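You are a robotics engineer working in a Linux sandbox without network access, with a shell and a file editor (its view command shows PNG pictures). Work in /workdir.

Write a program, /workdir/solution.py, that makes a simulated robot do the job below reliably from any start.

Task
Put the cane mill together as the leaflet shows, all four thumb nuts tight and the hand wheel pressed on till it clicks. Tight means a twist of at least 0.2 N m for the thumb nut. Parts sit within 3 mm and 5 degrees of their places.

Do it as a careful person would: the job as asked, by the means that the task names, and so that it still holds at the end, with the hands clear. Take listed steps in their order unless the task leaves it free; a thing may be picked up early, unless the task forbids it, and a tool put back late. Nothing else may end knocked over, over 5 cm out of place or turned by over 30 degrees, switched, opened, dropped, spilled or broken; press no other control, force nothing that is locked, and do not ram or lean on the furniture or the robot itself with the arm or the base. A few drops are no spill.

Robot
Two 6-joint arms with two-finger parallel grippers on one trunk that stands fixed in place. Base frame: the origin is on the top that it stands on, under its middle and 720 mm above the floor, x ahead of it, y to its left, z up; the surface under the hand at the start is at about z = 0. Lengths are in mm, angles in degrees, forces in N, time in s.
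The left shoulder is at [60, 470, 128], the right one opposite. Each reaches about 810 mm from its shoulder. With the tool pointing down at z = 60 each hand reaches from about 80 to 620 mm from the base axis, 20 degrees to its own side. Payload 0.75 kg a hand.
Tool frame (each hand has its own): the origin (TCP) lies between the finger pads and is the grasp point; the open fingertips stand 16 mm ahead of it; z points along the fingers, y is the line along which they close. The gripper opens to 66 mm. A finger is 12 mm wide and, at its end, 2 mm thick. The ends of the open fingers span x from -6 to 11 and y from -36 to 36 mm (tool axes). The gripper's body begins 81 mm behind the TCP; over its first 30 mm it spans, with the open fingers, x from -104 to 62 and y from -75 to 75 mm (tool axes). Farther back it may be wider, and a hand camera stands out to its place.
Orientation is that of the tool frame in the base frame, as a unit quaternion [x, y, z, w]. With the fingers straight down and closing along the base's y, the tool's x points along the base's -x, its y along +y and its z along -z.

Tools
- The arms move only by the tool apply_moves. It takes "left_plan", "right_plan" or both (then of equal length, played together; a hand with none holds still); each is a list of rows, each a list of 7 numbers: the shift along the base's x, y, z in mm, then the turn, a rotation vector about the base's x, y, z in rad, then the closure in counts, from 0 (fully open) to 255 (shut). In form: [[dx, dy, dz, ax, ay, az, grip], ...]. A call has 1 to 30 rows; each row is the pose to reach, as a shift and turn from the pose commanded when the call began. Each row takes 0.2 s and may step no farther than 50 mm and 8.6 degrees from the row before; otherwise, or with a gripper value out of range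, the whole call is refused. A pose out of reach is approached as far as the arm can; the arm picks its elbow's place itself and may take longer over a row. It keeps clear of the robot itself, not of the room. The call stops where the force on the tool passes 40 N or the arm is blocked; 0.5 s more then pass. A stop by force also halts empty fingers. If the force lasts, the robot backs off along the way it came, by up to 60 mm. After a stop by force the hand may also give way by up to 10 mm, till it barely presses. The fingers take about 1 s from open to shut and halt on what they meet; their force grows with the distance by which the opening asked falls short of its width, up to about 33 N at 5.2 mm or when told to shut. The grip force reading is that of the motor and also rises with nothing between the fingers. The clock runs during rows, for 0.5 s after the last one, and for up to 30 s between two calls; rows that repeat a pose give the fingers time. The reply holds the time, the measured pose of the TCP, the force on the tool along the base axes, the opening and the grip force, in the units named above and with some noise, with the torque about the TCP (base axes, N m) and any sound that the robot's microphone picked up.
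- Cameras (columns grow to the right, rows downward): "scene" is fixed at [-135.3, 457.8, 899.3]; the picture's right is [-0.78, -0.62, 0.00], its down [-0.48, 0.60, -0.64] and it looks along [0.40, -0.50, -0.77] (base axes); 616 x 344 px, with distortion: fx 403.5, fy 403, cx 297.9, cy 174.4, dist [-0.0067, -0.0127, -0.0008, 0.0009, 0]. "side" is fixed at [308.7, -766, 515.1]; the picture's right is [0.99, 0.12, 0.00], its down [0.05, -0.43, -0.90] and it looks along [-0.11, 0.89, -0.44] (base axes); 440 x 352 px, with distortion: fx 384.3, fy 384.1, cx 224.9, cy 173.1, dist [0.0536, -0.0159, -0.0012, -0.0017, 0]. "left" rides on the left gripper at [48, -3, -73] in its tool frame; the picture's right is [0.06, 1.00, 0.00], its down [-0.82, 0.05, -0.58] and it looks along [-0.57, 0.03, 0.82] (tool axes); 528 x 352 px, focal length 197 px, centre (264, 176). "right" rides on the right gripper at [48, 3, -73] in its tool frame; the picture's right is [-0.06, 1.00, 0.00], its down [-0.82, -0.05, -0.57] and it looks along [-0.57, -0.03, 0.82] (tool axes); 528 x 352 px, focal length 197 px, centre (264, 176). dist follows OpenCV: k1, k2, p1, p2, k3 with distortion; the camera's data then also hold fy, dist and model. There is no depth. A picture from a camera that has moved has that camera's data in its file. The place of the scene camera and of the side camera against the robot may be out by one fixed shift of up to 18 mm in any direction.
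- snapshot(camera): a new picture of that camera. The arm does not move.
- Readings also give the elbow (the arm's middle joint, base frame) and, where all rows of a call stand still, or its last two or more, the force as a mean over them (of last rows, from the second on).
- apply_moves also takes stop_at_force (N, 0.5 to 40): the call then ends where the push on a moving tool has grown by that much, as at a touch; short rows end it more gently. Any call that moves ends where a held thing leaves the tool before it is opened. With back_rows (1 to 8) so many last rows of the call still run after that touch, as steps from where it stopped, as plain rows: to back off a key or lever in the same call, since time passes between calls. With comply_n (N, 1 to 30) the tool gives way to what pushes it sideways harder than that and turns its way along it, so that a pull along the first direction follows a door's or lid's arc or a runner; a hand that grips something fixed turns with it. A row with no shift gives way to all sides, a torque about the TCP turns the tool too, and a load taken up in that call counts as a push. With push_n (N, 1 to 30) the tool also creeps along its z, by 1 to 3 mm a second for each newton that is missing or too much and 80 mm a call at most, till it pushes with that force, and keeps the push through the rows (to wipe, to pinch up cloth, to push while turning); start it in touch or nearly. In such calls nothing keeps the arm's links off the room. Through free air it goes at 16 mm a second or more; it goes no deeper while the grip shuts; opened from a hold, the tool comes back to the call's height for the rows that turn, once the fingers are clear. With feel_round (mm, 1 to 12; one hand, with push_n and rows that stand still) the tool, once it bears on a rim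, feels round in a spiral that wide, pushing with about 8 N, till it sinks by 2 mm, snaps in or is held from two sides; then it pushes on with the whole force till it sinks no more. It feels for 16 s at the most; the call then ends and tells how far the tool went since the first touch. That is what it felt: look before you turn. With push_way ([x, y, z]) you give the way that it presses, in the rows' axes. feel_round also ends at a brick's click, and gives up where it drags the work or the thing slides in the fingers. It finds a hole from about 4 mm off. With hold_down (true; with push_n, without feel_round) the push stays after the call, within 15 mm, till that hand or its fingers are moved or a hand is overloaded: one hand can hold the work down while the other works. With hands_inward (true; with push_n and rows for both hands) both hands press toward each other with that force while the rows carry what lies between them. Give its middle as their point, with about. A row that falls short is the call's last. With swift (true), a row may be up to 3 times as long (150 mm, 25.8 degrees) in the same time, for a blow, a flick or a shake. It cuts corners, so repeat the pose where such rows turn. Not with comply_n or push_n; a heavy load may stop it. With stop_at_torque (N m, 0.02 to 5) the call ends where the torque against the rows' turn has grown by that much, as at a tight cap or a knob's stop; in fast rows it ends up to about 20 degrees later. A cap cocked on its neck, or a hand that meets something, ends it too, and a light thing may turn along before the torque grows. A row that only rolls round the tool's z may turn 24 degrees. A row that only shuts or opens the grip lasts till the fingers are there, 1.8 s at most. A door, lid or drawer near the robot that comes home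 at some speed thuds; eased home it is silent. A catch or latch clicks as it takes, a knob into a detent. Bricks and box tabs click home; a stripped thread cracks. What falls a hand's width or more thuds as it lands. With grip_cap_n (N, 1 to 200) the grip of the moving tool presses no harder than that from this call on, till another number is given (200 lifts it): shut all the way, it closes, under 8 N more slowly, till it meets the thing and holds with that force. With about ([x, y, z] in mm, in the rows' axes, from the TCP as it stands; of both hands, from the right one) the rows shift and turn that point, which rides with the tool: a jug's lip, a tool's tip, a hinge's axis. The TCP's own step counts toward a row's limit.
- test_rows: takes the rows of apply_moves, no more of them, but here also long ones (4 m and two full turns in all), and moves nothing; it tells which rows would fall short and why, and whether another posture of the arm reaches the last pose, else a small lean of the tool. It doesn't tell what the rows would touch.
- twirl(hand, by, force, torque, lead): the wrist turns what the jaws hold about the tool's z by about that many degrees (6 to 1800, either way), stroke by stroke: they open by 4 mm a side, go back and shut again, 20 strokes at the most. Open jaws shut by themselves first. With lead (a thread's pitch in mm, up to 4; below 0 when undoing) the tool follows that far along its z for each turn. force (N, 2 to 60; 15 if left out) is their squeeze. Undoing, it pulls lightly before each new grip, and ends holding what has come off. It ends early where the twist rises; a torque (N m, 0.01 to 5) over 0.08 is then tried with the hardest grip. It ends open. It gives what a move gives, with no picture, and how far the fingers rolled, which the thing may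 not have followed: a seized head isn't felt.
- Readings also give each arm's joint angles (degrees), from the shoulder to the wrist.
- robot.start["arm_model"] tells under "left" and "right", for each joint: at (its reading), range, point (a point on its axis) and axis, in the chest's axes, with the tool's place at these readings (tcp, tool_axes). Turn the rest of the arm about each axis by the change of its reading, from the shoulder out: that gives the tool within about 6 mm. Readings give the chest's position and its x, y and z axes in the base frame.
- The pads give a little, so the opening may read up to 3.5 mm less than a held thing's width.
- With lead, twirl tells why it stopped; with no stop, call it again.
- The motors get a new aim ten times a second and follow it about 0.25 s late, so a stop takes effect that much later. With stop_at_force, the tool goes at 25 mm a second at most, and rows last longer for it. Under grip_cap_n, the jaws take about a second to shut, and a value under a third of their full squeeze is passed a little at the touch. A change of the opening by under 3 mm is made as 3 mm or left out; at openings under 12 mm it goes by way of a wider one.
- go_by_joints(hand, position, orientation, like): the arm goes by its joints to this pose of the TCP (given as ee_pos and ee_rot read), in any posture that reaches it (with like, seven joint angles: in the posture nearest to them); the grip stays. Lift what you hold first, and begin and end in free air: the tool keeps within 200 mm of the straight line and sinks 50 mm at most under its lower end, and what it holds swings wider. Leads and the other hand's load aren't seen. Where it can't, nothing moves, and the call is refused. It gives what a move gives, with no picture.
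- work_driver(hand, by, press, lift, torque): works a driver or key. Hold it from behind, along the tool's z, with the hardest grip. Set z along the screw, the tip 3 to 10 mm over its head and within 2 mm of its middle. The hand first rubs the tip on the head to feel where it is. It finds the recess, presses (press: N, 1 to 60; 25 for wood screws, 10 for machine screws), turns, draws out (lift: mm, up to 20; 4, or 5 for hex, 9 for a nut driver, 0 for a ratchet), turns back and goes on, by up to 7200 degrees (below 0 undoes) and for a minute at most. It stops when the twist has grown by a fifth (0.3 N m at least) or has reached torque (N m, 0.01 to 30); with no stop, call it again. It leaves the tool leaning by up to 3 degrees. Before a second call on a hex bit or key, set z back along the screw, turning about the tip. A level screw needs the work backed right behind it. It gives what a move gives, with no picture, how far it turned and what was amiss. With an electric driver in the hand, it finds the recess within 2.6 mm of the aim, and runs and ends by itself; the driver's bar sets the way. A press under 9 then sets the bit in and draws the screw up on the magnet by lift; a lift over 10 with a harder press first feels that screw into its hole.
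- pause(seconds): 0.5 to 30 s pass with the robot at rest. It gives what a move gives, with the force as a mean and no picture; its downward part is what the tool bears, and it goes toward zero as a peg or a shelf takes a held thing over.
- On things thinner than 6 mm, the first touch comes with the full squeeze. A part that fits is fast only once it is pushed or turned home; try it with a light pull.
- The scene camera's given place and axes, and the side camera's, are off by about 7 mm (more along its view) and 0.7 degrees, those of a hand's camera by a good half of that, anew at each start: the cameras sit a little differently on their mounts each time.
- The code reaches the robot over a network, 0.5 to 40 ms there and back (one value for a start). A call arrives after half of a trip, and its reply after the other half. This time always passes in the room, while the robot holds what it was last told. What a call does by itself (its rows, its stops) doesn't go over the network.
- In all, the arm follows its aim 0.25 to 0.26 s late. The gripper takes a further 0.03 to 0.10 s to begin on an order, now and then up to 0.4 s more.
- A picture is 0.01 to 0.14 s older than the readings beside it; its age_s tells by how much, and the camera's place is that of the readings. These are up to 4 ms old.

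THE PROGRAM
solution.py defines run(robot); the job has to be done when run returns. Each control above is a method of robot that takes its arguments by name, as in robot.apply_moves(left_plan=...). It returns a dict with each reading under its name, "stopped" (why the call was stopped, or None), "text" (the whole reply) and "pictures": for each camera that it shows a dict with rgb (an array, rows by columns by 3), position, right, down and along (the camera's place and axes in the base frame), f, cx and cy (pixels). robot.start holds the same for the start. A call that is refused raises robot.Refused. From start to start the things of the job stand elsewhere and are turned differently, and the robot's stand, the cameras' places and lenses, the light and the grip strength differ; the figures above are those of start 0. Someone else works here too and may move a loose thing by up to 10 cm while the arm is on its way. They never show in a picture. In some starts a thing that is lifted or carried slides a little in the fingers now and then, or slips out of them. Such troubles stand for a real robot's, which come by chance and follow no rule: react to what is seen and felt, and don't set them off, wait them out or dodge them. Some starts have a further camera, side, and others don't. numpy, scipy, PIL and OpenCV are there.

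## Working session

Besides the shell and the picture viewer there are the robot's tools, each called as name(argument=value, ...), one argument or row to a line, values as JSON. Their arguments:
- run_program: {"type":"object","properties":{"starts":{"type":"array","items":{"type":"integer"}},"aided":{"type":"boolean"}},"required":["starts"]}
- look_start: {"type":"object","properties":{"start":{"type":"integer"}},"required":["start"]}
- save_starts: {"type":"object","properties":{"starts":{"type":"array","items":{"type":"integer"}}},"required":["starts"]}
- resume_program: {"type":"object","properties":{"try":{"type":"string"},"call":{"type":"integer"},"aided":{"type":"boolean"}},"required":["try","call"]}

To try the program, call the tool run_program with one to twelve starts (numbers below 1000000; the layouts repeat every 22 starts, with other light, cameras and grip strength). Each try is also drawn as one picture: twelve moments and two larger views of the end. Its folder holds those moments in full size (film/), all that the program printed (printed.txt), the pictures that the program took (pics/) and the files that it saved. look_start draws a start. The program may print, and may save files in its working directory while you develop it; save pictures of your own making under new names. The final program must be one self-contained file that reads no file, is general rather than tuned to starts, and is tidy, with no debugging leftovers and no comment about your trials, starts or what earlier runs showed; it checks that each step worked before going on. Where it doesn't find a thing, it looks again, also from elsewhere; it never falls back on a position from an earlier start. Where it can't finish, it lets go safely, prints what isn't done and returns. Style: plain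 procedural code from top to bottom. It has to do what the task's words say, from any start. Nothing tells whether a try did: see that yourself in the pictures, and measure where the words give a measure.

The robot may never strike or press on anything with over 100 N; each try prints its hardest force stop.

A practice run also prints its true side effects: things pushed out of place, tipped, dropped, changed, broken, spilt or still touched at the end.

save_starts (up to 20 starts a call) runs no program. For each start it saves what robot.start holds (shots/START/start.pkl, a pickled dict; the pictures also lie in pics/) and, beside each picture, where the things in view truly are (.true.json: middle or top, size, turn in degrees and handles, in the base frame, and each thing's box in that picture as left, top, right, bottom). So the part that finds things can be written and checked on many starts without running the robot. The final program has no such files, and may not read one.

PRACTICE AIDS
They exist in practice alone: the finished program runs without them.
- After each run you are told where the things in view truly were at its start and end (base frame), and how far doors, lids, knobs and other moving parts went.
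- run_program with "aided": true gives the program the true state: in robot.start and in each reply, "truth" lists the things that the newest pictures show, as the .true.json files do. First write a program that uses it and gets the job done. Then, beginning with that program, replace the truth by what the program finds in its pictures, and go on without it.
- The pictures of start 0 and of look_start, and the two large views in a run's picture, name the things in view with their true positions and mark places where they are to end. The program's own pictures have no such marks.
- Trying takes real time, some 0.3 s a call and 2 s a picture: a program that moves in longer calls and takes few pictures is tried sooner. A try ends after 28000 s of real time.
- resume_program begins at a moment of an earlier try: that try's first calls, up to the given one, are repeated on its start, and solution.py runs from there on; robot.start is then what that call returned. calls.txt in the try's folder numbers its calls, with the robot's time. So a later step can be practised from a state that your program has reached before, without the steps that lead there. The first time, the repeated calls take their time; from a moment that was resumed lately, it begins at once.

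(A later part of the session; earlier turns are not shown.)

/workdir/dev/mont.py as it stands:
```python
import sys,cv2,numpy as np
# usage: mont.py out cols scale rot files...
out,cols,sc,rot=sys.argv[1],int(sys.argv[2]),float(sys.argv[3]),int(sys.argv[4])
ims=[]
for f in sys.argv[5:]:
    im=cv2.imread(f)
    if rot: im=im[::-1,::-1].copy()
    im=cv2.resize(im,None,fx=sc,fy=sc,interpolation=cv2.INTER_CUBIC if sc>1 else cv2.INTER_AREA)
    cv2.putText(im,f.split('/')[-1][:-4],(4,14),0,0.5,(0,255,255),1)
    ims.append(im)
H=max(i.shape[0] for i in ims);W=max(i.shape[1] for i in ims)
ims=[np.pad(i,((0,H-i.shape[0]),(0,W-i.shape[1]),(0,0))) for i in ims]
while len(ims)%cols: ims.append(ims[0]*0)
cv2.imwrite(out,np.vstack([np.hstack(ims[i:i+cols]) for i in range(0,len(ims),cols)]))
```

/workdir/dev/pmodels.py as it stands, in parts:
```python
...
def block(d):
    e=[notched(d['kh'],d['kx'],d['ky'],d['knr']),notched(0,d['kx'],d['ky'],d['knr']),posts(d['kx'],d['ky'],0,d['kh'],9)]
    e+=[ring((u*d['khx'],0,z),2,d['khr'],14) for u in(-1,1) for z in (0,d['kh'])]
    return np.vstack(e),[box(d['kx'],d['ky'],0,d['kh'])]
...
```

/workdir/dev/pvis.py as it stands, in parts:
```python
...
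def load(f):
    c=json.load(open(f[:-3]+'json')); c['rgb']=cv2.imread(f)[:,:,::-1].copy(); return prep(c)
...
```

```bash
cd /workdir; ls runs/011_start1 runs/011_start1/pics | tr '\n' ' '; rm -f /tmp/m.png; python3 dev/mont.py /tmp/m.png 4 0.75 1 $(ls runs/011_start1/pics/*_left.png | tail -6) $(ls runs/011_start3/pics/*_right.png | tail -6) $(ls runs/011_start4/pics/*_left.png | tail -2) $(ls runs/011_start5/pics/*_right.png | tail -2)
```

```text
runs/011_start1: calls.txt film film.png log.pkl pics printed.txt solution.py  runs/011_start1/pics: 000_left.json 000_left.png 000_right.json 000_right.png 000_scene.json 000_scene.png 000_side.json 000_side.png 005_left.json 005_left.png 007_left.json 007_left.png 010_left.json 010_left.png 013_left.json 013_left.png 015_left.json 015_left.png 019_left.json 019_left.png 023_right.json 023_right.png 026_right.json 026_right.png 029_right.json 029_right.png 032_right.json 032_right.png 034_right.json 034_right.png 038_right.json 038_right.png 
```

View /tmp/m.png

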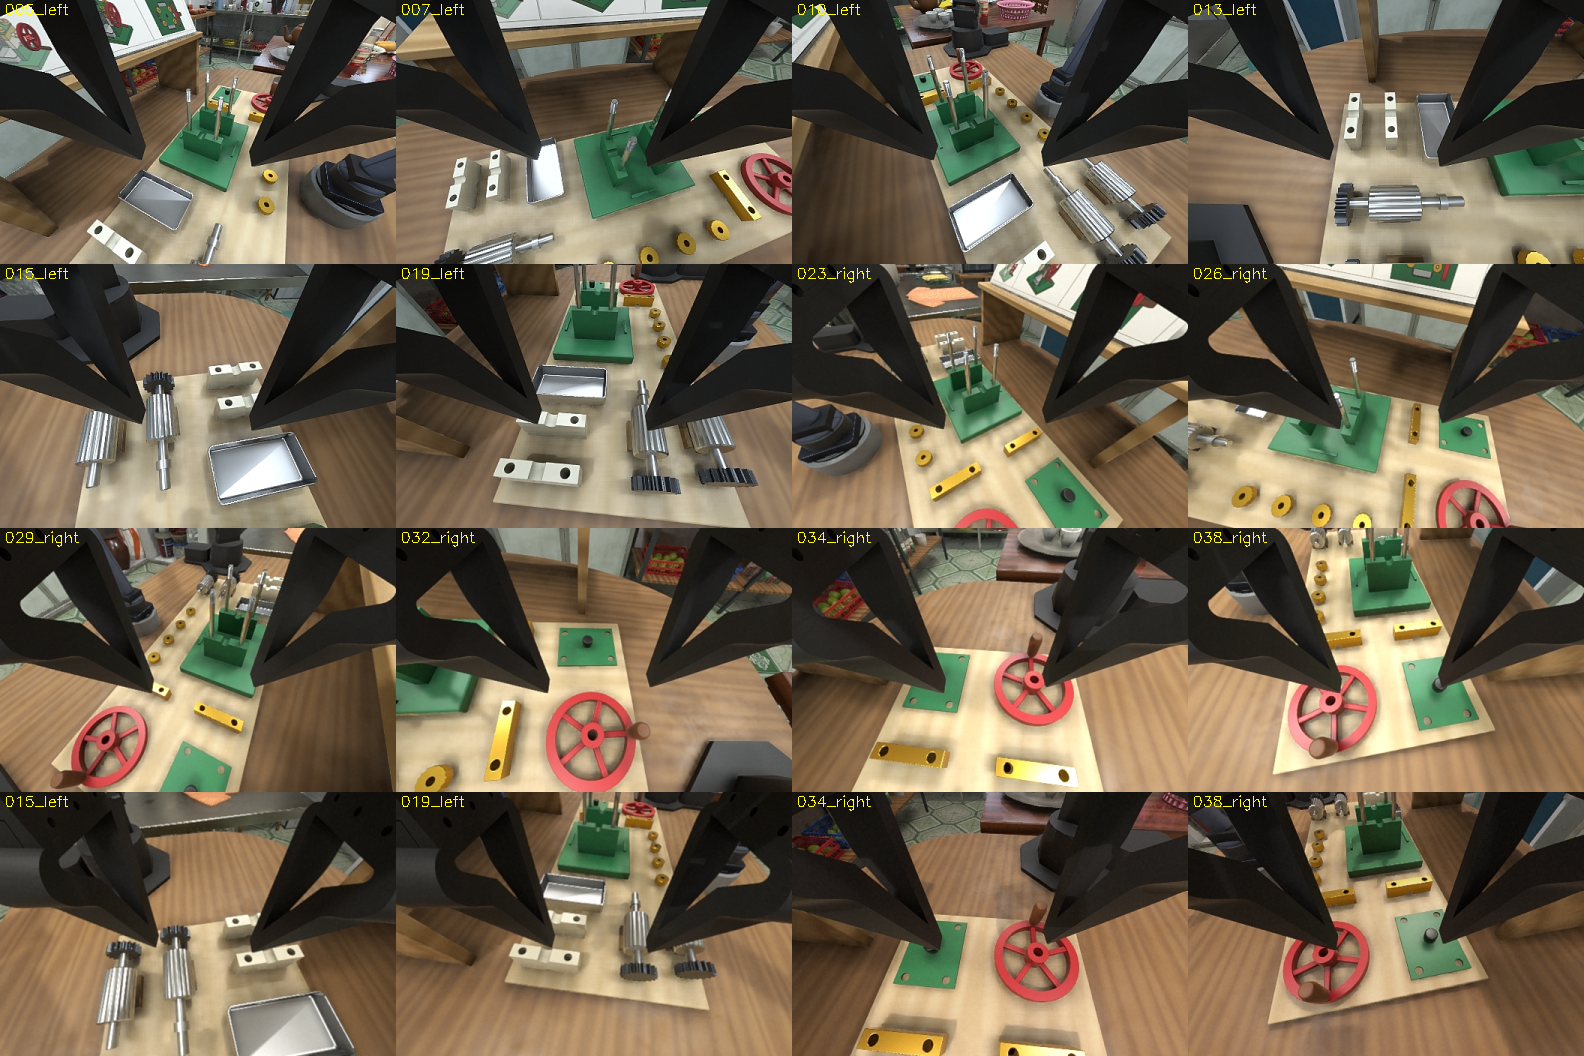

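```bash
cd /workdir/src; cat > a_geo.py <<'E'
"""Puts the hand cane mill together.

The hand cameras' pictures are matched with edge models of the parts. One Kalman filter turns the
matches into the places of the parts and the errors of the two arms. Grips and paths are chosen
against solid models, and each step is looked at before the next one begins.
Lengths are in mm; a pose is a 4 x 4 matrix; a step is a shift and a rotation vector.
"""
import itertools
from types import SimpleNamespace

import cv2
import numpy as np
from scipy.spatial import ConvexHull
from scipy.spatial.transform import Rotation

# ---------------------------------------------------------------- poses

X, Y, Z = np.eye(3)


def turn(vector):
    return Rotation.from_rotvec(vector).as_matrix()


def pose(point=(0, 0, 0), rotation=np.eye(3)):
    out = np.eye(4)
    out[:3, :3], out[:3, 3] = rotation, point
    return out


def shift(x, y, z):
    return pose((x, y, z))


def spin(axis, degrees):
    return pose(rotation=turn(np.asarray(axis) * np.radians(degrees)))


def inverse(a):
    return pose(-a[:3, :3].T @ a[:3, 3], a[:3, :3].T)


def place(a, points):
    return np.asarray(points, float) @ a[:3, :3].T + a[:3, 3]


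def unit(v):
    return v / np.maximum(np.linalg.norm(v, axis=-1, keepdims=True), 1e-9)


def nudge(a, step):
    """The pose a, shifted by step[:3] and turned about its own origin by step[3:]."""
    return pose(a[:3, 3] + step[:3], turn(step[3:]) @ a[:3, :3])


def gap(a, b):
    """The step that nudges pose a onto pose b."""
    return np.r_[b[:3, 3] - a[:3, 3], Rotation.from_matrix(b[:3, :3] @ a[:3, :3].T).as_rotvec()]


def apart(a, b):
    """Distance and angle in degrees between two poses."""
    step = gap(a, b)
    return np.linalg.norm(step[:3]), np.degrees(np.linalg.norm(step[3:]))


def spread(mm, degrees):
    """The covariance of a step, from its standard deviations."""
    return np.diag(np.r_[np.ones(3) * mm, np.radians(np.ones(3) * degrees)] ** 2)


DOWN = spin(Y, 180)
E
cat > b_kin.py <<'E'
# ---------------------------------------------------------------- the arms' geometry

HANDS = ("left", "right")
SIDE = {"left": 1, "right": -1}
SHOULDER = {"left": np.array([60.0, 470.0, 128.0]), "right": np.array([60.0, -470.0, 128.0])}
UPPER_ARM, FOREARM, HAND = np.array([59.55, 0.0, 300.0]), 300.0, 199.8
JOINT_AXES = (Z, Y, Y, Z, Y, Z)
JOINT_LINKS = (0 * Z, 0 * Z, UPPER_ARM, FOREARM * Z, 0 * Z, 0 * Z)


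def chain(hand, joints):
    """The tool's pose, and the place and axis of each joint, for six joint angles in rad."""
    at, points, axes = pose(SHOULDER[hand]), [], []
    for link, axis, rotation in zip(JOINT_LINKS, JOINT_AXES, turn(np.array(JOINT_AXES) * joints[:, None])):
        at = at @ pose(link, rotation)
        points.append(at[:3, 3])
        axes.append(at[:3, :3] @ axis)
    return at @ shift(0, 0, HAND), np.array(points), np.array(axes)


def joints_for(hand, tool):
    """Joint angles for a tool pose, with the elbow up and the wrist bent forward."""
    wrist = tool[:3, 3] - HAND * tool[:3, 2] - SHOULDER[hand]
    upper, far = np.linalg.norm(UPPER_ARM), np.linalg.norm(wrist)
    skew = np.arctan2(UPPER_ARM[0], UPPER_ARM[2])
    bend = np.arccos(np.clip((far ** 2 - upper ** 2 - FOREARM ** 2) / (2 * upper * FOREARM), -1, 1))
    waist = np.arctan2(wrist[1], wrist[0])
    lean = np.arctan2(np.hypot(*wrist[:2]), wrist[2])
    lean -= np.arctan2(FOREARM * np.sin(bend), upper + FOREARM * np.cos(bend))
    rest = (turn(Z * waist) @ turn(Y * (lean + bend))).T @ tool[:3, :3]
    return np.array([waist, lean - skew, bend + skew, np.arctan2(rest[1, 2], rest[0, 2]),
                     np.arccos(np.clip(rest[2, 2], -1, 1)), np.arctan2(rest[2, 1], -rest[2, 0])])
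E
cat > c_shapes.py <<'E'
# ---------------------------------------------------------------- shapes
# An edge point is a place, a tangent and a radius: with a radius, it is the flank of a rod
# about that place. A solid is convex. Round things have their axis along z.

def line(a, b, radius=0.0):
    a, b = np.array(a, float), np.array(b, float)
    count = max(2, round(np.linalg.norm(b - a) / 4))
    points = a + (b - a) * (np.arange(count)[:, None] + 0.5) / count
    return np.column_stack([points, np.tile(unit(b - a), (count, 1)), np.full(count, radius)])


def outline(corners):
    return np.vstack([line(a, b) for a, b in zip(corners, np.roll(corners, 1, axis=0))])


def circle(radius, z, x=0, y=0, count=12):
    angle = 2 * np.pi * np.arange(count) / count
    return np.column_stack([x + radius * np.cos(angle), y + radius * np.sin(angle), np.full(count, z)])


def oblong(xs, ys, z):
    (x0, x1), (y0, y1) = [v if isinstance(v, tuple) else (-v, v) for v in (xs, ys)]
    return np.array([[x0, y0, z], [x1, y0, z], [x1, y1, z], [x0, y1, z]], float)


def ring(radius, z, x=0, y=0):
    points = circle(radius, z, x, y, round(8 + 1.2 * radius))
    return np.column_stack([points, unit(np.cross(Z, points - [x, y, z])), np.zeros(len(points))])


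def flanks(radius, z0, z1, x=0, y=0):
    return np.vstack([line((x, y, z0), (x, y, z1), side * radius) for side in (-1, 1)])


def uprights(xs, ys, z0, z1):
    return np.vstack([line(a, b) for a, b in zip(oblong(xs, ys, z0), oblong(xs, ys, z1))])


def notched(x, ys, z, notch=6.6):
    return np.vstack([outline(oblong(xs, ys, z)) for xs in ((-x, -notch), (notch, x))])


def prism(bottom, top):
    """The faces of the solid between two loops of corners, and points along its edges."""
    faces = np.unique(ConvexHull(np.vstack([bottom, top])).equations.round(4), axis=0)
    edges = np.vstack([outline(bottom), outline(top)] + [line(a, b) for a, b in zip(bottom, top)])
    return faces, np.vstack([bottom, top, edges[:, :3]])


def box(xs, ys, z0, z1):
    return prism(oblong(xs, ys, z0), oblong(xs, ys, z1))


def rod(radius, z0, z1, x=0, y=0):
    return prism(circle(radius, z0, x, y), circle(radius, z1, x, y))


def make_shape(solids, edges=(np.zeros((0, 7)),)):
    most = max(len(faces) for faces, _ in solids)
    skin = np.vstack([points for _, points in solids])
    skin = skin[np.unique((skin / 4).round(), axis=0, return_index=True)[1]]
    middle = (skin.min(axis=0) + skin.max(axis=0)) / 2
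    return SimpleNamespace(faces=np.array([np.resize(faces, (most, 4)) for faces, _ in solids]),
                           skin=skin, edges=np.vstack(edges), middle=middle,
                           radius=np.linalg.norm(skin - middle, axis=1).max())


BOARD_TOP = 12.0
STUDS = [(x, y) for x in (27, -27) for y in (40, -40)]
BASE_TOP, CHEEK_TOP, STUD_TOP = 19.5, 75.0, 162.0


def frame_shape():
    solids = [box(75, 95, 0, BASE_TOP)]
    edges = [outline(oblong(74.8, 94.8, BASE_TOP)), outline(oblong(73.3, 93.6, 1.1))]
    for ys in ((32.2, 47.6), (-47.6, -32.2)):
        solids.append(box(40, ys, BASE_TOP, CHEEK_TOP))
        edges += [notched(39.8, ys, CHEEK_TOP), uprights(39.8, ys, BASE_TOP, CHEEK_TOP),
                  outline(oblong(39.8, ys, BASE_TOP))]
    for x, y in STUDS:
        solids.append(rod(3.9, CHEEK_TOP, STUD_TOP, x, y))
        edges += [flanks(3.85, CHEEK_TOP, STUD_TOP - 1, x, y), ring(3.1, STUD_TOP, x, y)]
    return make_shape(solids, edges)


def bar_shape(x, y, height, top_edges):
    holes = [ring(4.35, z, side * 27) for side in (-1, 1) for z in (0, height)]
    return make_shape([box(x, y, 0, height)], [top_edges, notched(x, y, 0), uprights(x, y, 0, height)] + holes)


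def pan_shape():
    edges = []
    for x, y, z in ((58.2, 29.5, 22.5), (56.0, 29.2, 0.0)):
        edges += [line((6 - x, side * y, z), (x - 6, side * y, z)) for side in (-1, 1)]
        edges += [line((side * x, 6 - y, z), (side * x, y - 6, z)) for side in (-1, 1)]
    walls = [box(xs, 29.5, 0, 23) for xs in ((-58, -56.5), (56.5, 58))]
    walls += [box(58, ys, 0, 23) for ys in ((-29.5, -28), (28, 29.5))]
    return make_shape(walls + [box(58, 29.5, 0, 1.5)], edges)


def roller_shape(*ends):
    pieces = [(18.9, -27.6, 27.6), (5.85, 27.6, 51.2), (5.85, -51.7, -27.6), *ends]
    edges = [flanks(*piece) for piece in pieces] + [ring(21.5, 51.2), ring(21.5, 62.4)]
    edges += [ring(radius, z) for radius, *heights in (pieces[0], *ends) for z in heights]
    edges.append(ring(5.85, -51.7))
    return make_shape([rod(*piece) for piece in pieces + [(21, 51.2, 62.4)]], edges)


def cover_shape():
    edges = [outline(oblong(40.3, 49.6, 3.2)), ring(8.35, 3.2), ring(8.35, 21.3), flanks(8.35, 3.2, 21.3)]
    edges += [ring(4.7, 3.2, x, y) for x, y in STUDS]
    return make_shape([box(40.3, 49.6, 0, 3.2), rod(8.35, 3.2, 21.3)], edges)


def nut_shape():
    edges = [ring(12.85, 16.3), ring(12.85, 5.8), ring(3.5, 16.3), flanks(12.85, 5.8, 16.3)]
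    return make_shape([rod(12.85, 5.8, 16.3), rod(7, 0, 5.8)], edges)


def wheel_shape():
    edges = [ring(radius, z) for radius in (44.8, 55.9) for z in (2.4, 13.3)]
    edges += [ring(13.9, 24.7), ring(5.8, 24.7), flanks(13.9, 13, 24.7),
              flanks(8.3, 21, 56, 0, -50), ring(8.3, 56, 0, -50)]
    loops = [place(spin(Z, angle), [[44.8, 0, 2.4], [55.9, 0, 2.4], [55.9, 0, 13.3], [44.8, 0, 13.3]])
             for angle in range(0, 361, 20)]
    solids = [prism(a, b) for a, b in zip(loops, loops[1:])]
    return make_shape(solids + [rod(13.9, 0, 24.7), rod(8.3, 13, 58, 0, -50), rod(46, 5, 12)], edges)


def gripper_shape(opening):
    solids = [box(22, 53, -108, -81), box((40, 62), 13, -95, -78), box((-112, -60), 22, -136, -95),
              box((-60, -20), 20, -140, -112), box(30, 36, -220, -108)]
    for side in (-1, 1):
        tip, knee, root = [oblong(xs, (side * opening / 2, side * (opening / 2 + thick)), z) for xs, thick, z in
                           (((-4, 9), 2.5, 16), ((-24, 28), 22, -55), ((-24, 24), 42, -85))]
        solids += [prism(tip, knee), prism(knee, root)]
    return make_shape(solids)


SHAPES = {
    "board": make_shape([box(135, 320, -BOARD_TOP, 0)], [outline(oblong(135, 320, 0))]),
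    "frame": frame_shape(),
    "pan": pan_shape(),
    "short roller": roller_shape(),
    "long roller": roller_shape((8.6, -59.8, -51.7), (5.5, -79.4, -59.8)),
    "block": bar_shape(40, 8.05, 42.3, notched(40, 8.05, 42.3)),
    "saddle": bar_shape(39.7, 7.8, 24, outline(oblong(39.7, 7.8, 24))),
    "cover": cover_shape(),
    "nut": nut_shape(),
    "wheel": wheel_shape(),
}


def heights_over(shape, points):
    """How far each point lies outside each face of each solid."""
    return np.moveaxis(shape.faces[..., :3] @ points.T, -1, 0) + shape.faces[..., 3]


def shadowed(shape, at, eye, points):
    """Which of the points the shape hides from the eye."""
    eye, points = place(inverse(at), eye), place(inverse(at), points)
    near = np.linalg.norm(np.cross(unit(points - eye), shape.middle - eye), axis=1) < shape.radius
    first, last = heights_over(shape, eye[None]) + 0.45, heights_over(shape, points[near]) + 0.45
    crossing = first / (first - last + 1e-12)
    enters = np.where(last < first, crossing, 0).max(axis=2)
    leaves = np.where(last >= first, crossing, 1).min(axis=2)
    near[near] = (np.maximum(enters, 0) < np.minimum(leaves, 1)).any(axis=1)
    return near


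def room_between(a, b, enough=30.0):
    """The free distance between two (shape, pose) pairs, up to enough; below 0 they overlap."""
    for (shape, at), (other, other_at) in ((a, b), (b, a)):
        points = place(inverse(at) @ other_at, other.skin)
        low, high = shape.skin.min(axis=0) - enough, shape.skin.max(axis=0) + enough
        points = points[((points > low) & (points < high)).all(axis=1)]
        if len(points):
            enough = min(enough, max(heights_over(shape, points).max(axis=2).min(), -2.0))
    return enough
E
cat > d_belief.py <<'E'
# ---------------------------------------------------------------- what is known
# Each unknown has six places in the filter's covariance. An arm has four unknowns: the offsets of
# its joints, the set of its base, the seat of its camera, and a slack that fades as it moves.
# A thing has one: its pose on its parent, which is the room (None), the frame or an arm.

world = SimpleNamespace(robot=None, arms={}, things=[], frame=None, covariance=np.zeros((0, 0)),
                        chance=np.random.default_rng(0))
SLACK = spread(0.8, 0.15)


def add_unknown(covariance):
    size = len(world.covariance)
    world.covariance = np.pad(world.covariance, (0, 6))
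    world.covariance[size:, size:] = covariance
    return slice(size, size + 6)


def forget(slot, covariance):
    world.covariance[slot], world.covariance[:, slot] = 0, 0
    world.covariance[slot, slot] = covariance


def tool_reading(reply, hand):
    return pose(reply[hand + "_ee_pos"], Rotation.from_quat(reply[hand + "_ee_rot"]).as_matrix())


def camera_reading(picture):
    u, _, v = np.linalg.svd(np.column_stack([picture["right"], picture["down"], picture["along"]]))
    return pose(picture["position"], u @ v)


def add_arm(hand, start):
    reading = tool_reading(start, hand)
    world.arms[hand] = SimpleNamespace(
        hand=hand, reading=reading, opening=start[hand + "_gripper_width"], grip=0,
        offsets=np.zeros(6), offsets_slot=add_unknown(np.diag(np.radians([1.0, 1.5, 2.0, 3.0, 3.0, 3.0]) ** 2)),
        base=pose(SHOULDER[hand]), base_slot=add_unknown(spread(3.0, 0.5)),
        slack=np.zeros(6), slack_slot=add_unknown(SLACK),
        mount=inverse(reading) @ camera_reading(start["pictures"][hand]), mount_slot=add_unknown(spread(4.0, 0.5)))


def add_thing(kind, at, covariance):
    thing = SimpleNamespace(kind=kind, shape=SHAPES[kind], parent=None, local=at, slot=add_unknown(covariance))
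    world.things.append(thing)
    return thing


def is_arm(node):
    return hasattr(node, "hand")


def take_readings(reply):
    for hand, arm in world.arms.items():
        reading = tool_reading(reply, hand)
        mm, degrees = apart(arm.reading, reading)
        kept = np.exp(-mm / 150 - degrees / 60)
        arm.reading, arm.opening, arm.slack = reading, reply[hand + "_gripper_width"], arm.slack * kept
        world.covariance[arm.slack_slot] *= kept
        world.covariance[:, arm.slack_slot] *= kept
        world.covariance[arm.slack_slot, arm.slack_slot] += (1 - kept ** 2) * SLACK


def true_chain(arm, joints):
    """As chain, with the arm's errors."""
    footing = arm.base @ pose(-SHOULDER[arm.hand])
    tool, points, axes = chain(arm.hand, joints + arm.offsets)
    return nudge(footing @ tool, arm.slack), place(footing, points), axes @ footing[:3, :3].T


def joints_now(arm):
    return joints_for(arm.hand, arm.reading)


def joints_at(arm, tool):
    """The joint readings at which the tool truly has this pose."""
    return joints_for(arm.hand, pose(SHOULDER[arm.hand]) @ inverse(arm.base) @ nudge(tool, -arm.slack)) - arm.offsets


def where(node):
    """The true pose of a thing, or of an arm's tool."""
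    if node is None:
        return np.eye(4)
    if is_arm(node):
        return true_chain(node, joints_now(node))[0]
    return where(node.parent) @ node.local


def attach(thing, parent, covariance):
    thing.local, thing.parent = inverse(where(parent)) @ where(thing), parent
    forget(thing.slot, covariance)


def lever(point, pivot, axes=np.eye(3)):
    """Carries a step about the pivot, given in these axes, over to the point."""
    return np.block([[axes, np.cross(axes.T, point - pivot).T], [np.zeros((3, 3)), axes]])


def sway(node, point):
    """The step of a point that rides on the node, for a change in each unknown."""
    if node is None:
        return np.zeros((6, len(world.covariance)))
    if not is_arm(node):
        out = sway(node.parent, point)
        out[:, node.slot] = lever(point, where(node)[:3, 3], where(node.parent)[:3, :3])
        return out
    out = sway(None, point)
    tool, points, axes = true_chain(node, joints_now(node))
    out[:, node.offsets_slot] = np.vstack([np.cross(axes, point - points).T, axes.T])
    out[:, node.base_slot] = lever(point, node.base[:3, 3])
    out[:, node.slack_slot] = lever(point, tool[:3, 3])
    return out


def sway_seen(arm, node):
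    """As sway, for the node's origin and as the arm's camera sees it."""
    point, tool = where(node)[:3, 3], where(arm)
    out = sway(node, point) - sway(arm, point)
    out[:, arm.mount_slot] = -lever(point, (tool @ arm.mount)[:3, 3], tool[:3, :3])
    return out


def correct(change):
    for arm in world.arms.values():
        arm.offsets, arm.slack = arm.offsets + change[arm.offsets_slot], arm.slack + change[arm.slack_slot]
        arm.base, arm.mount = nudge(arm.base, change[arm.base_slot]), nudge(arm.mount, change[arm.mount_slot])
    for thing in world.things:
        thing.local = nudge(thing.local, change[thing.slot])


def fuse(arm, node, match):
    """Takes in that the arm's camera saw the node as the match tells."""
    in_camera, change = inverse(where(arm) @ arm.mount) @ match.at, np.zeros(len(world.covariance))
    for _ in range(3):
        effect = sway_seen(arm, node)
        missed = gap(where(node), where(arm) @ arm.mount @ in_camera) + effect @ change
        linked = world.covariance @ effect.T
        gain = linked @ np.linalg.solve(np.eye(6) + match.weight @ effect @ linked, match.weight)
        correct(gain @ missed - change)
        change = gain @ missed
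    world.covariance -= gain @ linked.T
    world.covariance = (world.covariance + world.covariance.T) / 2
E
cat > e_vision.py <<'E'
# ---------------------------------------------------------------- matching shapes with pictures

def make_view(arm, picture):
    rgb = np.asarray(picture["rgb"])
    lab = cv2.cvtColor(cv2.GaussianBlur(rgb.astype("f4"), (0, 0), 0.6) / 255, cv2.COLOR_RGB2Lab)
    weighted = lab * np.float32([1.0, 1.3, 1.3])
    view = SimpleNamespace(at=where(arm) @ arm.mount, focal=picture["f"], rgb=rgb, lab=lab,
                           centre=np.array([picture["cx"], picture["cy"]]), size=np.array(rgb.shape[1::-1]),
                           dx=cv2.Scharr(weighted, -1, 1, 0, scale=1 / 32),
                           dy=cv2.Scharr(weighted, -1, 0, 1, scale=1 / 32))
    view.edge_maps = edge_maps(view)
    view.fingers = finger_mask(lab)
    return view


def finger_mask(lab):
    """The camera's own fingers: what is black and joins the picture's near border."""
    black = (cv2.GaussianBlur(lab[..., 0], (0, 0), 1) < 26) & (np.hypot(lab[..., 1], lab[..., 2]) < 12)
    _, labels = cv2.connectedComponents(cv2.morphologyEx(black.astype("u1"), cv2.MORPH_OPEN, np.ones((7, 7))))
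    return cv2.dilate(np.isin(labels, labels[-1][labels[-1] > 0]).astype("u1"), np.ones((7, 7))) > 0


def edge_maps(view):
    """For eight directions, how near each pixel is to an edge across that direction."""
    maps = []
    for angle in np.arange(8) * np.pi / 8:
        cos, sin = np.float32(np.cos(angle)), np.float32(np.sin(angle))
        across = np.linalg.norm(cos * view.dx + sin * view.dy, axis=2)
        along = np.linalg.norm(cos * view.dy - sin * view.dx, axis=2)
        edge = np.maximum(across - 1.5 * along, 0) ** 2
        edge = cv2.GaussianBlur(cv2.dilate(edge / (edge + 9), np.ones((3, 3))), (0, 0), 1.6)
        maps.append(edge - 0.7 * cv2.blur(edge, (31, 31)))
    return np.array(maps)


def project(view, points):
    seen = place(inverse(view.at), points)
    return seen[..., :2] / np.maximum(seen[..., 2:], 1) * view.focal + view.centre


def pixel_of(view, pixels):
    """Row and column indices for pixels, kept within the picture."""
    pixels = np.clip(pixels, 0, view.size - 1).round().astype(int)
    return pixels[..., 1], pixels[..., 0]


def in_sight(view, points, blinds):
    """Which points are in the picture and behind neither the fingers nor one of the (shape, pose) blinds."""
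    pixels = project(view, points)
    free = ((pixels > 3) & (pixels < view.size - 4)).all(axis=1) & ~view.fingers[pixel_of(view, pixels)]
    free &= (points - view.at[:3, 3]) @ view.at[:3, 2] > 15
    for shape, at in blinds:
        if free.any():
            free[free] = ~shadowed(shape, at, view.at[:3, 3], points[free])
    return free


def edges_in_sight(view, shape, at, blinds):
    """The shape's visible edge points, in its own axes, and their edges' normals in the picture."""
    points, tangents, radii = shape.edges[:, :3], shape.edges[:, 3:6], shape.edges[:, 6:]
    sight = place(inverse(at), view.at[:3, 3]) - points
    square = sight - tangents * (sight * tangents).sum(axis=1, keepdims=True)
    sine = np.minimum(abs(radii) / (np.linalg.norm(square, axis=1, keepdims=True) + 1e-9), 1)
    points = points + radii * np.sqrt(1 - sine ** 2) * np.cross(tangents, unit(square)) + abs(radii) * sine * unit(square)
    keep = in_sight(view, place(at, points), [(shape, at)] + blinds) & (abs((unit(sight) * tangents).sum(axis=1)) < 0.96)
    run = unit(project(view, place(at, points[keep] + tangents[keep])) - project(view, place(at, points[keep])))
    return points[keep], run[:, ::-1] * [-1, 1]


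def slopes(view, at, points, normals):
    """How far each point moves along its normal in the picture, for a step of the pose."""
    seen = place(inverse(view.at) @ at, points)
    pull = np.column_stack([normals, -(normals * seen[:, :2]).sum(axis=1) / seen[:, 2]]) * view.focal / seen[:, 2:]
    pull = pull @ view.at[:3, :3].T
    return np.hstack([pull, np.cross(points @ at[:3, :3].T, pull)])


def edges_across(view, pixels, normals, reach):
    """Offsets and strengths of the picture's edges along each normal."""
    offsets, runs = np.arange(-reach, reach + 0.1, 0.5), normals[:, ::-1] * [1, -1]
    spots = (pixels[:, None] + offsets[:, None] * normals[:, None]).astype("f4")
    dx, dy = [sum(cv2.remap(image, spots + np.float32(side * runs[:, None]), None, cv2.INTER_LINEAR)
                  for side in (-1, 0, 1)) / 3 for image in (view.dx, view.dy)]
    across = np.linalg.norm(dx * normals[:, None, :1] + dy * normals[:, None, 1:], axis=2)
    along = np.linalg.norm(dx * runs[:, None, :1] + dy * runs[:, None, 1:], axis=2)
    before, here, after = across[:, :-2], across[:, 1:-1], across[:, 2:]
    peak = (here > before) & (here >= after) & (along[:, 1:-1] < 0.6 * here)
    offsets = offsets[1:-1] + peak * 0.25 * (before - after) / np.minimum(before - 2 * here + after, -1e-6)
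    return offsets, peak * here ** 2 / (here ** 2 + 2.0 ** 2) * (1 + here / 40)


def refine(view, shape, at, blinds, expected, covariance, blur):
    """Draws the shape onto the nearest edges, from a blur of that many pixels down to a sharp match."""
    prior = np.linalg.inv(covariance)
    for width in (blur, 1.0):
        points, normals = edges_in_sight(view, shape, at, blinds)
        if len(points) < 10:
            return SimpleNamespace(at=at, count=0, quality=0.0, merit=0.0)
        pixels = project(view, place(at, points))
        offsets, strengths = edges_across(view, pixels, normals, np.ceil(2.5 * width))
        for sigma in np.geomspace(width, max(0.7, width / 3), 7):
            misses = offsets - ((project(view, place(at, points)) - pixels) * normals).sum(axis=1, keepdims=True)
            shares = strengths * np.exp(-0.5 * (misses / sigma) ** 2)
            support = shares.sum(axis=1)
            misses, trust = (shares * misses).sum(axis=1) / (support + 1e-9), support / (support + 0.25)
            slope = slopes(view, at, points, normals)
            weighted = slope.T * trust / max(sigma, 0.7) ** 2 * 40 / (40 + 0.3 * len(points))
            weight, pull = weighted @ slope, weighted @ misses
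            at = nudge(at, np.linalg.solve(weight + prior, 1.4 * pull + prior @ gap(at, expected)))
    strayed = gap(expected, at)
    unbiased = nudge(at, np.linalg.solve(weight + 1e-3 * prior, prior @ strayed))
    return SimpleNamespace(at=at, weight=weight, count=len(points), quality=trust.mean(), strayed=strayed,
                           unbiased=unbiased, merit=(trust - 0.3).sum() - 0.3 * strayed @ prior @ strayed)


def match_shape(view, shape, expected, covariance, blinds):
    """The best match of a shape that is near the expected pose, as near as the covariance tells."""
    points, normals = edges_in_sight(view, shape, expected, blinds)
    if len(points) < 10:
        return SimpleNamespace(at=expected, count=0, quality=0.0, merit=0.0)
    slope = slopes(view, expected, points, normals)
    doubt = np.sqrt(((slope @ covariance) * slope).sum(axis=1).mean())
    starts = [expected]
    if doubt > 1.5:
        some = slice(None, None, 1 + len(points) // 200)
        steps = world.chance.multivariate_normal(np.zeros(6), 1.5 * covariance, int(min(40 * doubt ** 2, 4000)))
        moved = (points[some] @ expected[:3, :3].T) @ turn(steps[:, 3:]).transpose(0, 2, 1)
        pixels = project(view, moved + (expected[:3, 3] + steps[:, :3])[:, None])
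        directions = np.round(np.arctan2(normals[some, 1], normals[some, 0]) * 8 / np.pi).astype(int) % 8
        scores = view.edge_maps[(directions, *pixel_of(view, pixels))].mean(axis=1)
        for _ in range(2 if doubt < 4 else 5):
            best = scores.argmax()
            starts.append(nudge(expected, steps[best]))
            scores[np.linalg.norm(pixels - pixels[best], axis=2).mean(axis=1) < 3] = -1
    blur = np.clip(doubt, 1.2, 3.0)
    return max((refine(view, shape, at, blinds, expected, covariance, blur) for at in starts), key=lambda m: m.merit)
E
cat > /workdir/dev/build.py <<'E'
import glob,sys
def build(extra=(),out='/workdir/solution.py'):
    parts=[open(f).read().strip('\n') for f in sorted(glob.glob('/workdir/src/?_*.py'))]+[open(f).read() for f in extra]
    open(out,'w').write('\n\n\n'.join(parts)+'\n')
if __name__=='__main__': build(sys.argv[1:])
E
cat > /workdir/dev/lib.py <<'E'
import glob,os,sys,pickle,json,time
os.environ.setdefault('OPENBLAS_NUM_THREADS','1')
for _f in sorted(glob.glob('/workdir/src/?_*.py')): exec(compile(open(_f).read(),_f,'exec'))
np.set_printoptions(precision=2,suppress=True,linewidth=170)
def rlog(run):
    out=[]
    with open(f'/workdir/{run}/log.pkl','rb') as f:
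        while True:
            try: out.append(pickle.load(f))
            except Exception: return out
def reset():
    world.arms={};world.things=[];world.frame=None;world.covariance=np.zeros((0,0))
def draw(view,items,sc=2,blinds=(),crop=None):
    im=cv2.resize(view.rgb[:,:,::-1],None,fx=sc,fy=sc,interpolation=cv2.INTER_CUBIC)
    for i,(s,T) in enumerate(items):
        if not len(s.edges): continue
        P,_=edges_in_sight(view,s,T,[b for j,b in enumerate(items) if j!=i]+list(blinds))
        for p in project(view,place(T,P)):
            cv2.circle(im,(int(round(((p[0]+.5)*sc-.5)*4)),int(round(((p[1]+.5)*sc-.5)*4))),4,(255,0,255),-1,cv2.LINE_AA,2)
    return im[::-1,::-1].copy()
def mont(ims,cols,out='/tmp/m.png'):
    H=max(i.shape[0] for i in ims);W=max(i.shape[1] for i in ims)
    ims=[np.pad(i,((0,H-i.shape[0]),(0,W-i.shape[1]),(0,0))) for i in ims]
    while len(ims)%cols: ims.append(ims[0]*0)
    cv2.imwrite(out,np.vstack([np.hstack(ims[i:i+cols]) for i in range(0,len(ims),cols)]))
LIE=spin(X,-90)
LAY=[('frame',shift(45,0,0)),('board',shift(0,0,0)),('wheel',shift(-65,-255,0)),('cover',shift(78,-255,0)),('pan',shift(76,160,0)),('block',shift(80,290,0)),('block',shift(80,235,0)),('saddle',shift(75,-152,0)),('saddle',shift(-60,-152,0)),
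     ('long roller',shift(-35.5,234.5,23.5)@LIE),('short roller',shift(-109.5,222,23.5)@LIE)]+[('nut',shift(-97,y,0)) for y in(90,30,-30,-90)]
def board_truth(s):
    for f in glob.glob(f'/workdir/shots/{s%22}/pics/*.true.json'):
        for t in json.load(open(f))['things']:
            if t['name']=='cane mill board': return shift(*t['centre'][:2],12)@spin(Z,t['yaw']+90)
E
cat > /workdir/dev/t1.py <<'E'
from lib import *
def go(s,show=False):
    log=rlog(f'runs/011_start{s}'); reset()
    for h in HANDS: add_arm(h,log[0][2])
    B=board_truth(s)
    for k,T in LAY: add_thing(k,B@T,spread([2,2,.05 if k in('board','frame') else .3],[.03,.03,1]) if 'roller' not in k else spread([2,2,1],[.5,1,1]))
    out=[]
    for name,kw,r in log[1:]:
        if name=='apply_moves': take_readings(r)
        if name!='snapshot': continue
        arm=world.arms[kw['camera']]; t0=time.time(); view=make_view(arm,r['pictures'][arm.hand]); txt=''
        for th in world.things:
            E=sway_seen(arm,th)
            m=match_shape(view,th.shape,where(th),E@world.covariance@E.T,[(o.shape,where(o)) for o in world.things if o is not th])
            if m.count>=15:
                txt+=f' {th.kind[:4]}:{m.count}/{m.quality:.2f}'
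                if th.kind=='frame': txt+='(%.1f,%.1f)'%apart(where(th),m.at)
                if m.quality>.4: m.at=m.unbiased; fuse(arm,th,m); view.at=where(arm)@arm.mount
        if show: print(arm.hand[0],f'{time.time()-t0:.1f}s',txt)
        out.append((view,arm.hand,arm.opening))
    for h,a in world.arms.items():
        M0=inverse(tool_reading(log[0][2],h))@camera_reading(log[0][2]['pictures'][h]); g=gap(M0,a.mount)
        print(s,h,np.degrees(a.offsets),'base',a.base[:3,3]-SHOULDER[h],'mount',g[:3],np.degrees(g[3:]),'sd',np.sqrt(np.diag(world.covariance)[a.mount_slot][:3]))
    return out
if __name__=='__main__':
  for s in range(6):
    out=go(s,s in(1,4))
    if s==4: mont([draw(v,[(t.shape,where(t)) for t in world.things],1.5) for v,_,_ in [out[i] for i in(0,4,8,9)]],2)
E
cd /workdir/dev; rm -f /tmp/m.png; time python3 t1.py
```

```text
0 left [-0.34  0.38 -0.4   1.01  0.7   2.7 ] base [ 1.73  0.54 -0.96] mount [2.76 0.67 0.22] [-0.12  0.03  0.07] sd [0.42 0.61 2.23]
0 right [-1.27 -0.39 -0.01  5.41 -0.91  0.37] base [-2.61 -3.76 -1.08] mount [-5.21  2.96  2.02] [ 0.09  0.46 -0.07] sd [0.42 0.57 2.26]
l 1.2s  fram:577/0.71(20.4,2.9) boar:197/0.80 whee:111/0.79 cove:163/0.65 pan:76/0.82 bloc:106/0.84 sadd:58/0.60 sadd:55/0.81 long:62/0.51 nut:54/0.81 nut:55/0.82
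l 0.6s  fram:432/0.69(3.0,0.7) boar:124/0.78 whee:141/0.82 pan:86/0.74 bloc:127/0.73 bloc:102/0.74 sadd:106/0.85 long:131/0.54 nut:36/0.75 nut:54/0.81 nut:55/0.83
l 0.6s  fram:518/0.73(2.7,0.3) boar:167/0.80 whee:192/0.71 cove:92/0.65 pan:101/0.76 bloc:42/0.72 sadd:42/0.72 sadd:60/0.66 long:167/0.56 shor:120/0.63 nut:35/0.83 nut:55/0.79 nut:55/0.78 nut:55/0.74
l 0.3s  fram:70/0.75(2.7,0.3) boar:81/0.79 pan:71/0.66 bloc:127/0.74 bloc:130/0.77 long:176/0.65 nut:19/0.83
l 0.3s  boar:50/0.77 pan:76/0.83 bloc:127/0.71 bloc:76/0.72 long:190/0.52 shor:80/0.73
l 0.4s  fram:368/0.74(1.3,0.2) boar:275/0.79 whee:188/0.72 cove:92/0.57 pan:88/0.68 bloc:106/0.80 bloc:100/0.74 sadd:113/0.71 long:168/0.62 shor:94/0.66 nut:54/0.77 nut:55/0.76 nut:55/0.76
r 0.9s  fram:538/0.70(20.8,3.2) boar:190/0.82 whee:41/0.81 cove:144/0.77 pan:61/0.77 bloc:102/0.68 bloc:118/0.65 sadd:112/0.79 sadd:98/0.82 nut:35/0.78 nut:54/0.83 nut:54/0.85
r 0.5s  fram:395/0.74(8.5,0.2) boar:140/0.81 whee:127/0.80 cove:178/0.79 pan:38/0.68 bloc:24/0.67 bloc:45/0.75 sadd:113/0.73 sadd:70/0.83 long:114/0.55 nut:54/0.82 nut:54/0.80 nut:45/0.75 nut:34/0.83
r 0.5s  fram:515/0.71(1.5,0.1) boar:176/0.81 whee:239/0.78 cove:81/0.82 pan:45/0.72 bloc:38/0.51 bloc:52/0.55 sadd:99/0.83 sadd:100/0.80 long:112/0.53 shor:93/0.63 nut:54/0.73 nut:55/0.78 nut:55/0.75
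r 0.3s  fram:73/0.79(3.2,0.3) boar:101/0.83 whee:195/0.81 cove:184/0.80 sadd:104/0.82 nut:39/0.80
r 0.3s  boar:118/0.84 whee:189/0.79 cove:119/0.81 sadd:101/0.82 sadd:101/0.77
r 0.4s  fram:383/0.76(0.8,0.1) boar:242/0.79 whee:208/0.77 cove:159/0.80 pan:33/0.77 bloc:20/0.64 sadd:112/0.83 sadd:54/0.80 long:135/0.54 shor:91/0.69 nut:55/0.73 nut:26/0.75
1 left [-0.54 -0.19  0.61  0.98 -2.81  0.84] base [-5.11 -0.12  0.  ] mount [-3.94 -0.57  2.03] [ 0.39  0.17 -0.05] sd [0.42 0.57 2.26]
1 right [ 0.3   0.47 -0.53 -1.77  1.98  0.04] base [4.11 0.54 0.8 ] mount [ 7.14  4.4  -4.56] [ 0.35  0.1  -0.06] sd [0.42 0.64 2.21]
2 left [-0.25 -0.06 -0.41  1.27  1.63 -2.06] base [ 4.82 -0.62  0.64] mount [ 3.23 -0.68 -4.71] [ 0.02  0.28 -0.05] sd [0.42 0.61 2.23]
2 right [ 0.13  0.13 -0.   -1.03  1.64 -1.05] base [ 3.64 -0.3   0.83] mount [ 4.23 -1.87 -4.23] [0.24 0.04 0.  ] sd [0.43 0.62 2.23]
3 left [-0.99  0.51  0.38  3.59  1.24 -1.65] base [ 4.39 -1.51 -0.5 ] mount [-2.61  1.29  1.33] [ 0.04 -0.   -0.12] sd [0.42 0.57 2.22]
3 right [ 0.84  0.56 -0.78 -3.17  1.67 -1.43] base [3.59 1.17 0.01] mount [-1.06  3.01 -0.4 ] [-0.2  -0.15 -0.09] sd [0.42 0.59 2.21]
l 1.0s  fram:576/0.66(17.9,2.2) boar:226/0.68 whee:118/0.73 cove:157/0.54 pan:93/0.64 bloc:109/0.77 bloc:121/0.70 sadd:56/0.42 sadd:61/0.68 long:123/0.54 shor:54/0.63 nut:55/0.77
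l 0.6s  fram:319/0.64(7.1,0.3) boar:126/0.67 whee:77/0.80 pan:76/0.76 bloc:127/0.69 bloc:81/0.63 sadd:108/0.82 long:198/0.44 nut:48/0.77 nut:54/0.77 nut:55/0.83 nut:54/0.80
l 0.5s  fram:393/0.68(2.7,0.2) boar:189/0.77 whee:172/0.56 pan:76/0.81 bloc:22/0.48 bloc:106/0.82 sadd:16/0.18 sadd:71/0.43 long:177/0.45 shor:108/0.60 nut:54/0.74 nut:54/0.69 nut:55/0.61 nut:54/0.58
l 0.3s  fram:64/0.75(2.5,0.4) boar:89/0.81 pan:20/0.77 bloc:129/0.77 bloc:128/0.72 long:183/0.58 shor:68/0.68 nut:54/0.82
l 0.3s  boar:46/0.71 pan:47/0.84 bloc:73/0.65 bloc:119/0.65 long:195/0.45 shor:145/0.60
l 0.5s  fram:348/0.71(1.3,0.2) boar:300/0.76 whee:185/0.59 cove:77/0.46 pan:62/0.82 bloc:118/0.68 bloc:75/0.71 sadd:17/0.49 sadd:113/0.60 long:176/0.59 shor:84/0.58 nut:49/0.70 nut:55/0.71 nut:55/0.65 nut:55/0.60
r 0.8s  fram:557/0.66(3.6,1.1) boar:186/0.80 cove:96/0.80 pan:60/0.73 bloc:108/0.57 bloc:118/0.59 sadd:113/0.64 sadd:78/0.73 nut:54/0.80 nut:55/0.83 nut:54/0.76
r 0.6s  fram:462/0.70(7.4,0.7) boar:169/0.77 whee:128/0.78 cove:180/0.77 pan:17/0.81 bloc:36/0.63 sadd:72/0.66 sadd:78/0.80 long:163/0.48 shor:70/0.51 nut:55/0.81 nut:54/0.77 nut:49/0.83 nut:35/0.81
r 0.5s  fram:532/0.69(3.1,0.2) boar:168/0.80 whee:133/0.80 cove:18/0.83 pan:39/0.73 bloc:47/0.59 bloc:53/0.57 sadd:90/0.71 sadd:113/0.76 long:141/0.52 shor:118/0.61 nut:55/0.66 nut:55/0.75 nut:49/0.75
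r 0.4s  fram:117/0.74(2.5,0.5) boar:98/0.80 whee:225/0.79 cove:183/0.77 sadd:106/0.72 sadd:95/0.80 nut:38/0.81 nut:45/0.80
r 0.3s  fram:46/0.81(0.9,0.1) boar:122/0.80 whee:195/0.75 cove:134/0.73 sadd:108/0.73 sadd:101/0.71 nut:33/0.82
r 0.5s  fram:431/0.72(0.6,0.1) boar:199/0.72 whee:171/0.83 cove:185/0.78 pan:28/0.59 bloc:64/0.55 bloc:66/0.55 sadd:99/0.81 sadd:55/0.74 long:186/0.53 shor:104/0.66 nut:55/0.72 nut:35/0.77
4 left [ 0.35  0.06 -0.72 -1.06  2.51  1.  ] base [ 5.45  1.23 -0.7 ] mount [ 3.57  5.34 -5.03] [-0.05  0.18  0.15] sd [0.44 0.62 2.27]
4 right [ 0.25  0.1  -0.08 -0.37 -0.26  1.36] base [-0.94  0.07 -0.59] mount [ 2.55  1.53 -1.92] [ 0.05  0.4  -0.07] sd [0.42 0.61 2.26]
5 left [-0.03  0.31 -0.72  1.32  1.54 -1.66] base [-0.1  -0.78  1.24] mount [ 4.94 -3.1  -5.48] [ 0.11  0.   -0.01] sd [0.43 0.63 2.24]
5 right [-0.06  0.47  0.2   0.7   0.01  0.43] base [ 2.05 -1.31 -0.82] mount [1.11 2.61 3.41] [-0.61 -0.1   0.06] sd [0.43 0.6  2.24]
real	0m38.954s
user	0m37.505s
sys	0m0.994s
```

View /tmp/m.png

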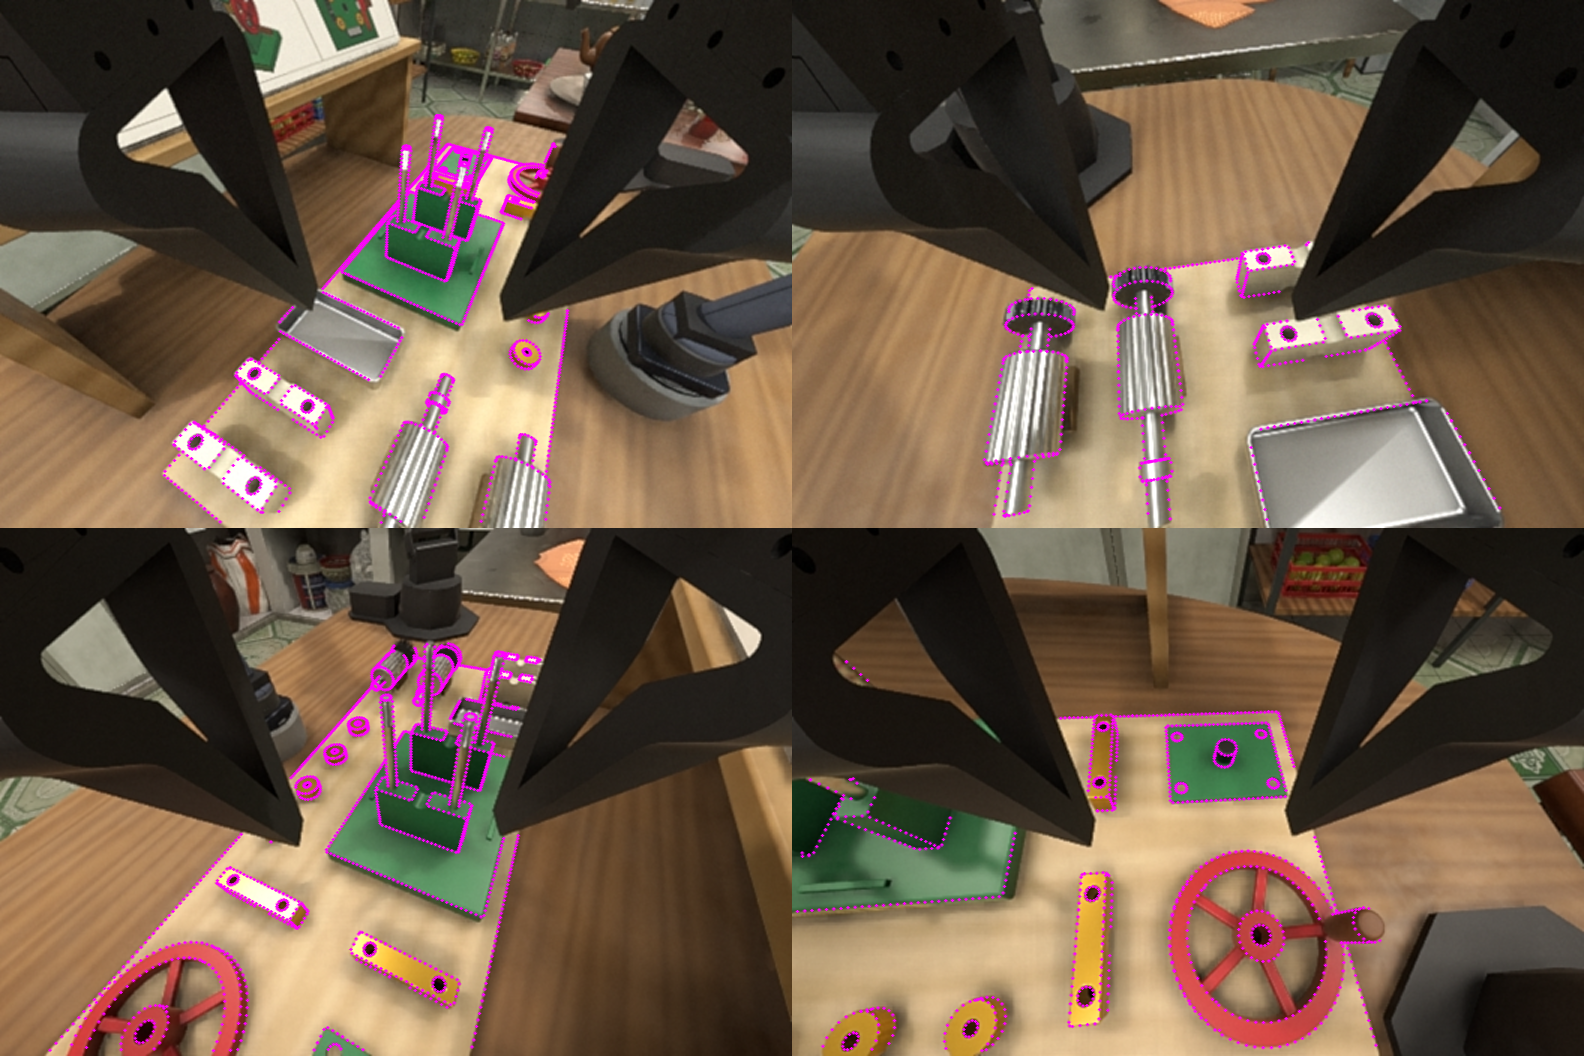

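```bash
cd /workdir; rm -f /tmp/m.png; python3 - <<'E'
import cv2,numpy as np,sys,glob
sys.path.insert(0,'dev')
from lib import *
ims=[]
for f in ['runs/011_start1/pics/015_left.png','runs/011_start4/pics/015_left.png']+sorted(glob.glob('runs/005_start0/pics/0[23]*_right.png'))[:4]:
    im=cv2.imread(f)[::-1,::-1][:260]; im=(255*(im/255.)**.45).astype('u1'); ims.append(cv2.resize(im,None,fx=1.5,fy=1.5,interpolation=cv2.INTER_CUBIC))
mont(ims,2)
E
cat runs/005_start0/calls.txt | sed -n 24,46p | cut -c1-150
```

```text
24 34.8 s snapshot
25 36.5 s apply_moves
26 36.5 s snapshot
27 38.2 s apply_moves
28 38.2 s snapshot
29 39.9 s apply_moves
30 39.9 s snapshot
31 41.6 s apply_moves
32 41.6 s snapshot
33 43.3 s apply_moves
34 43.4 s snapshot
35 44.9 s apply_moves
36 44.9 s snapshot
```

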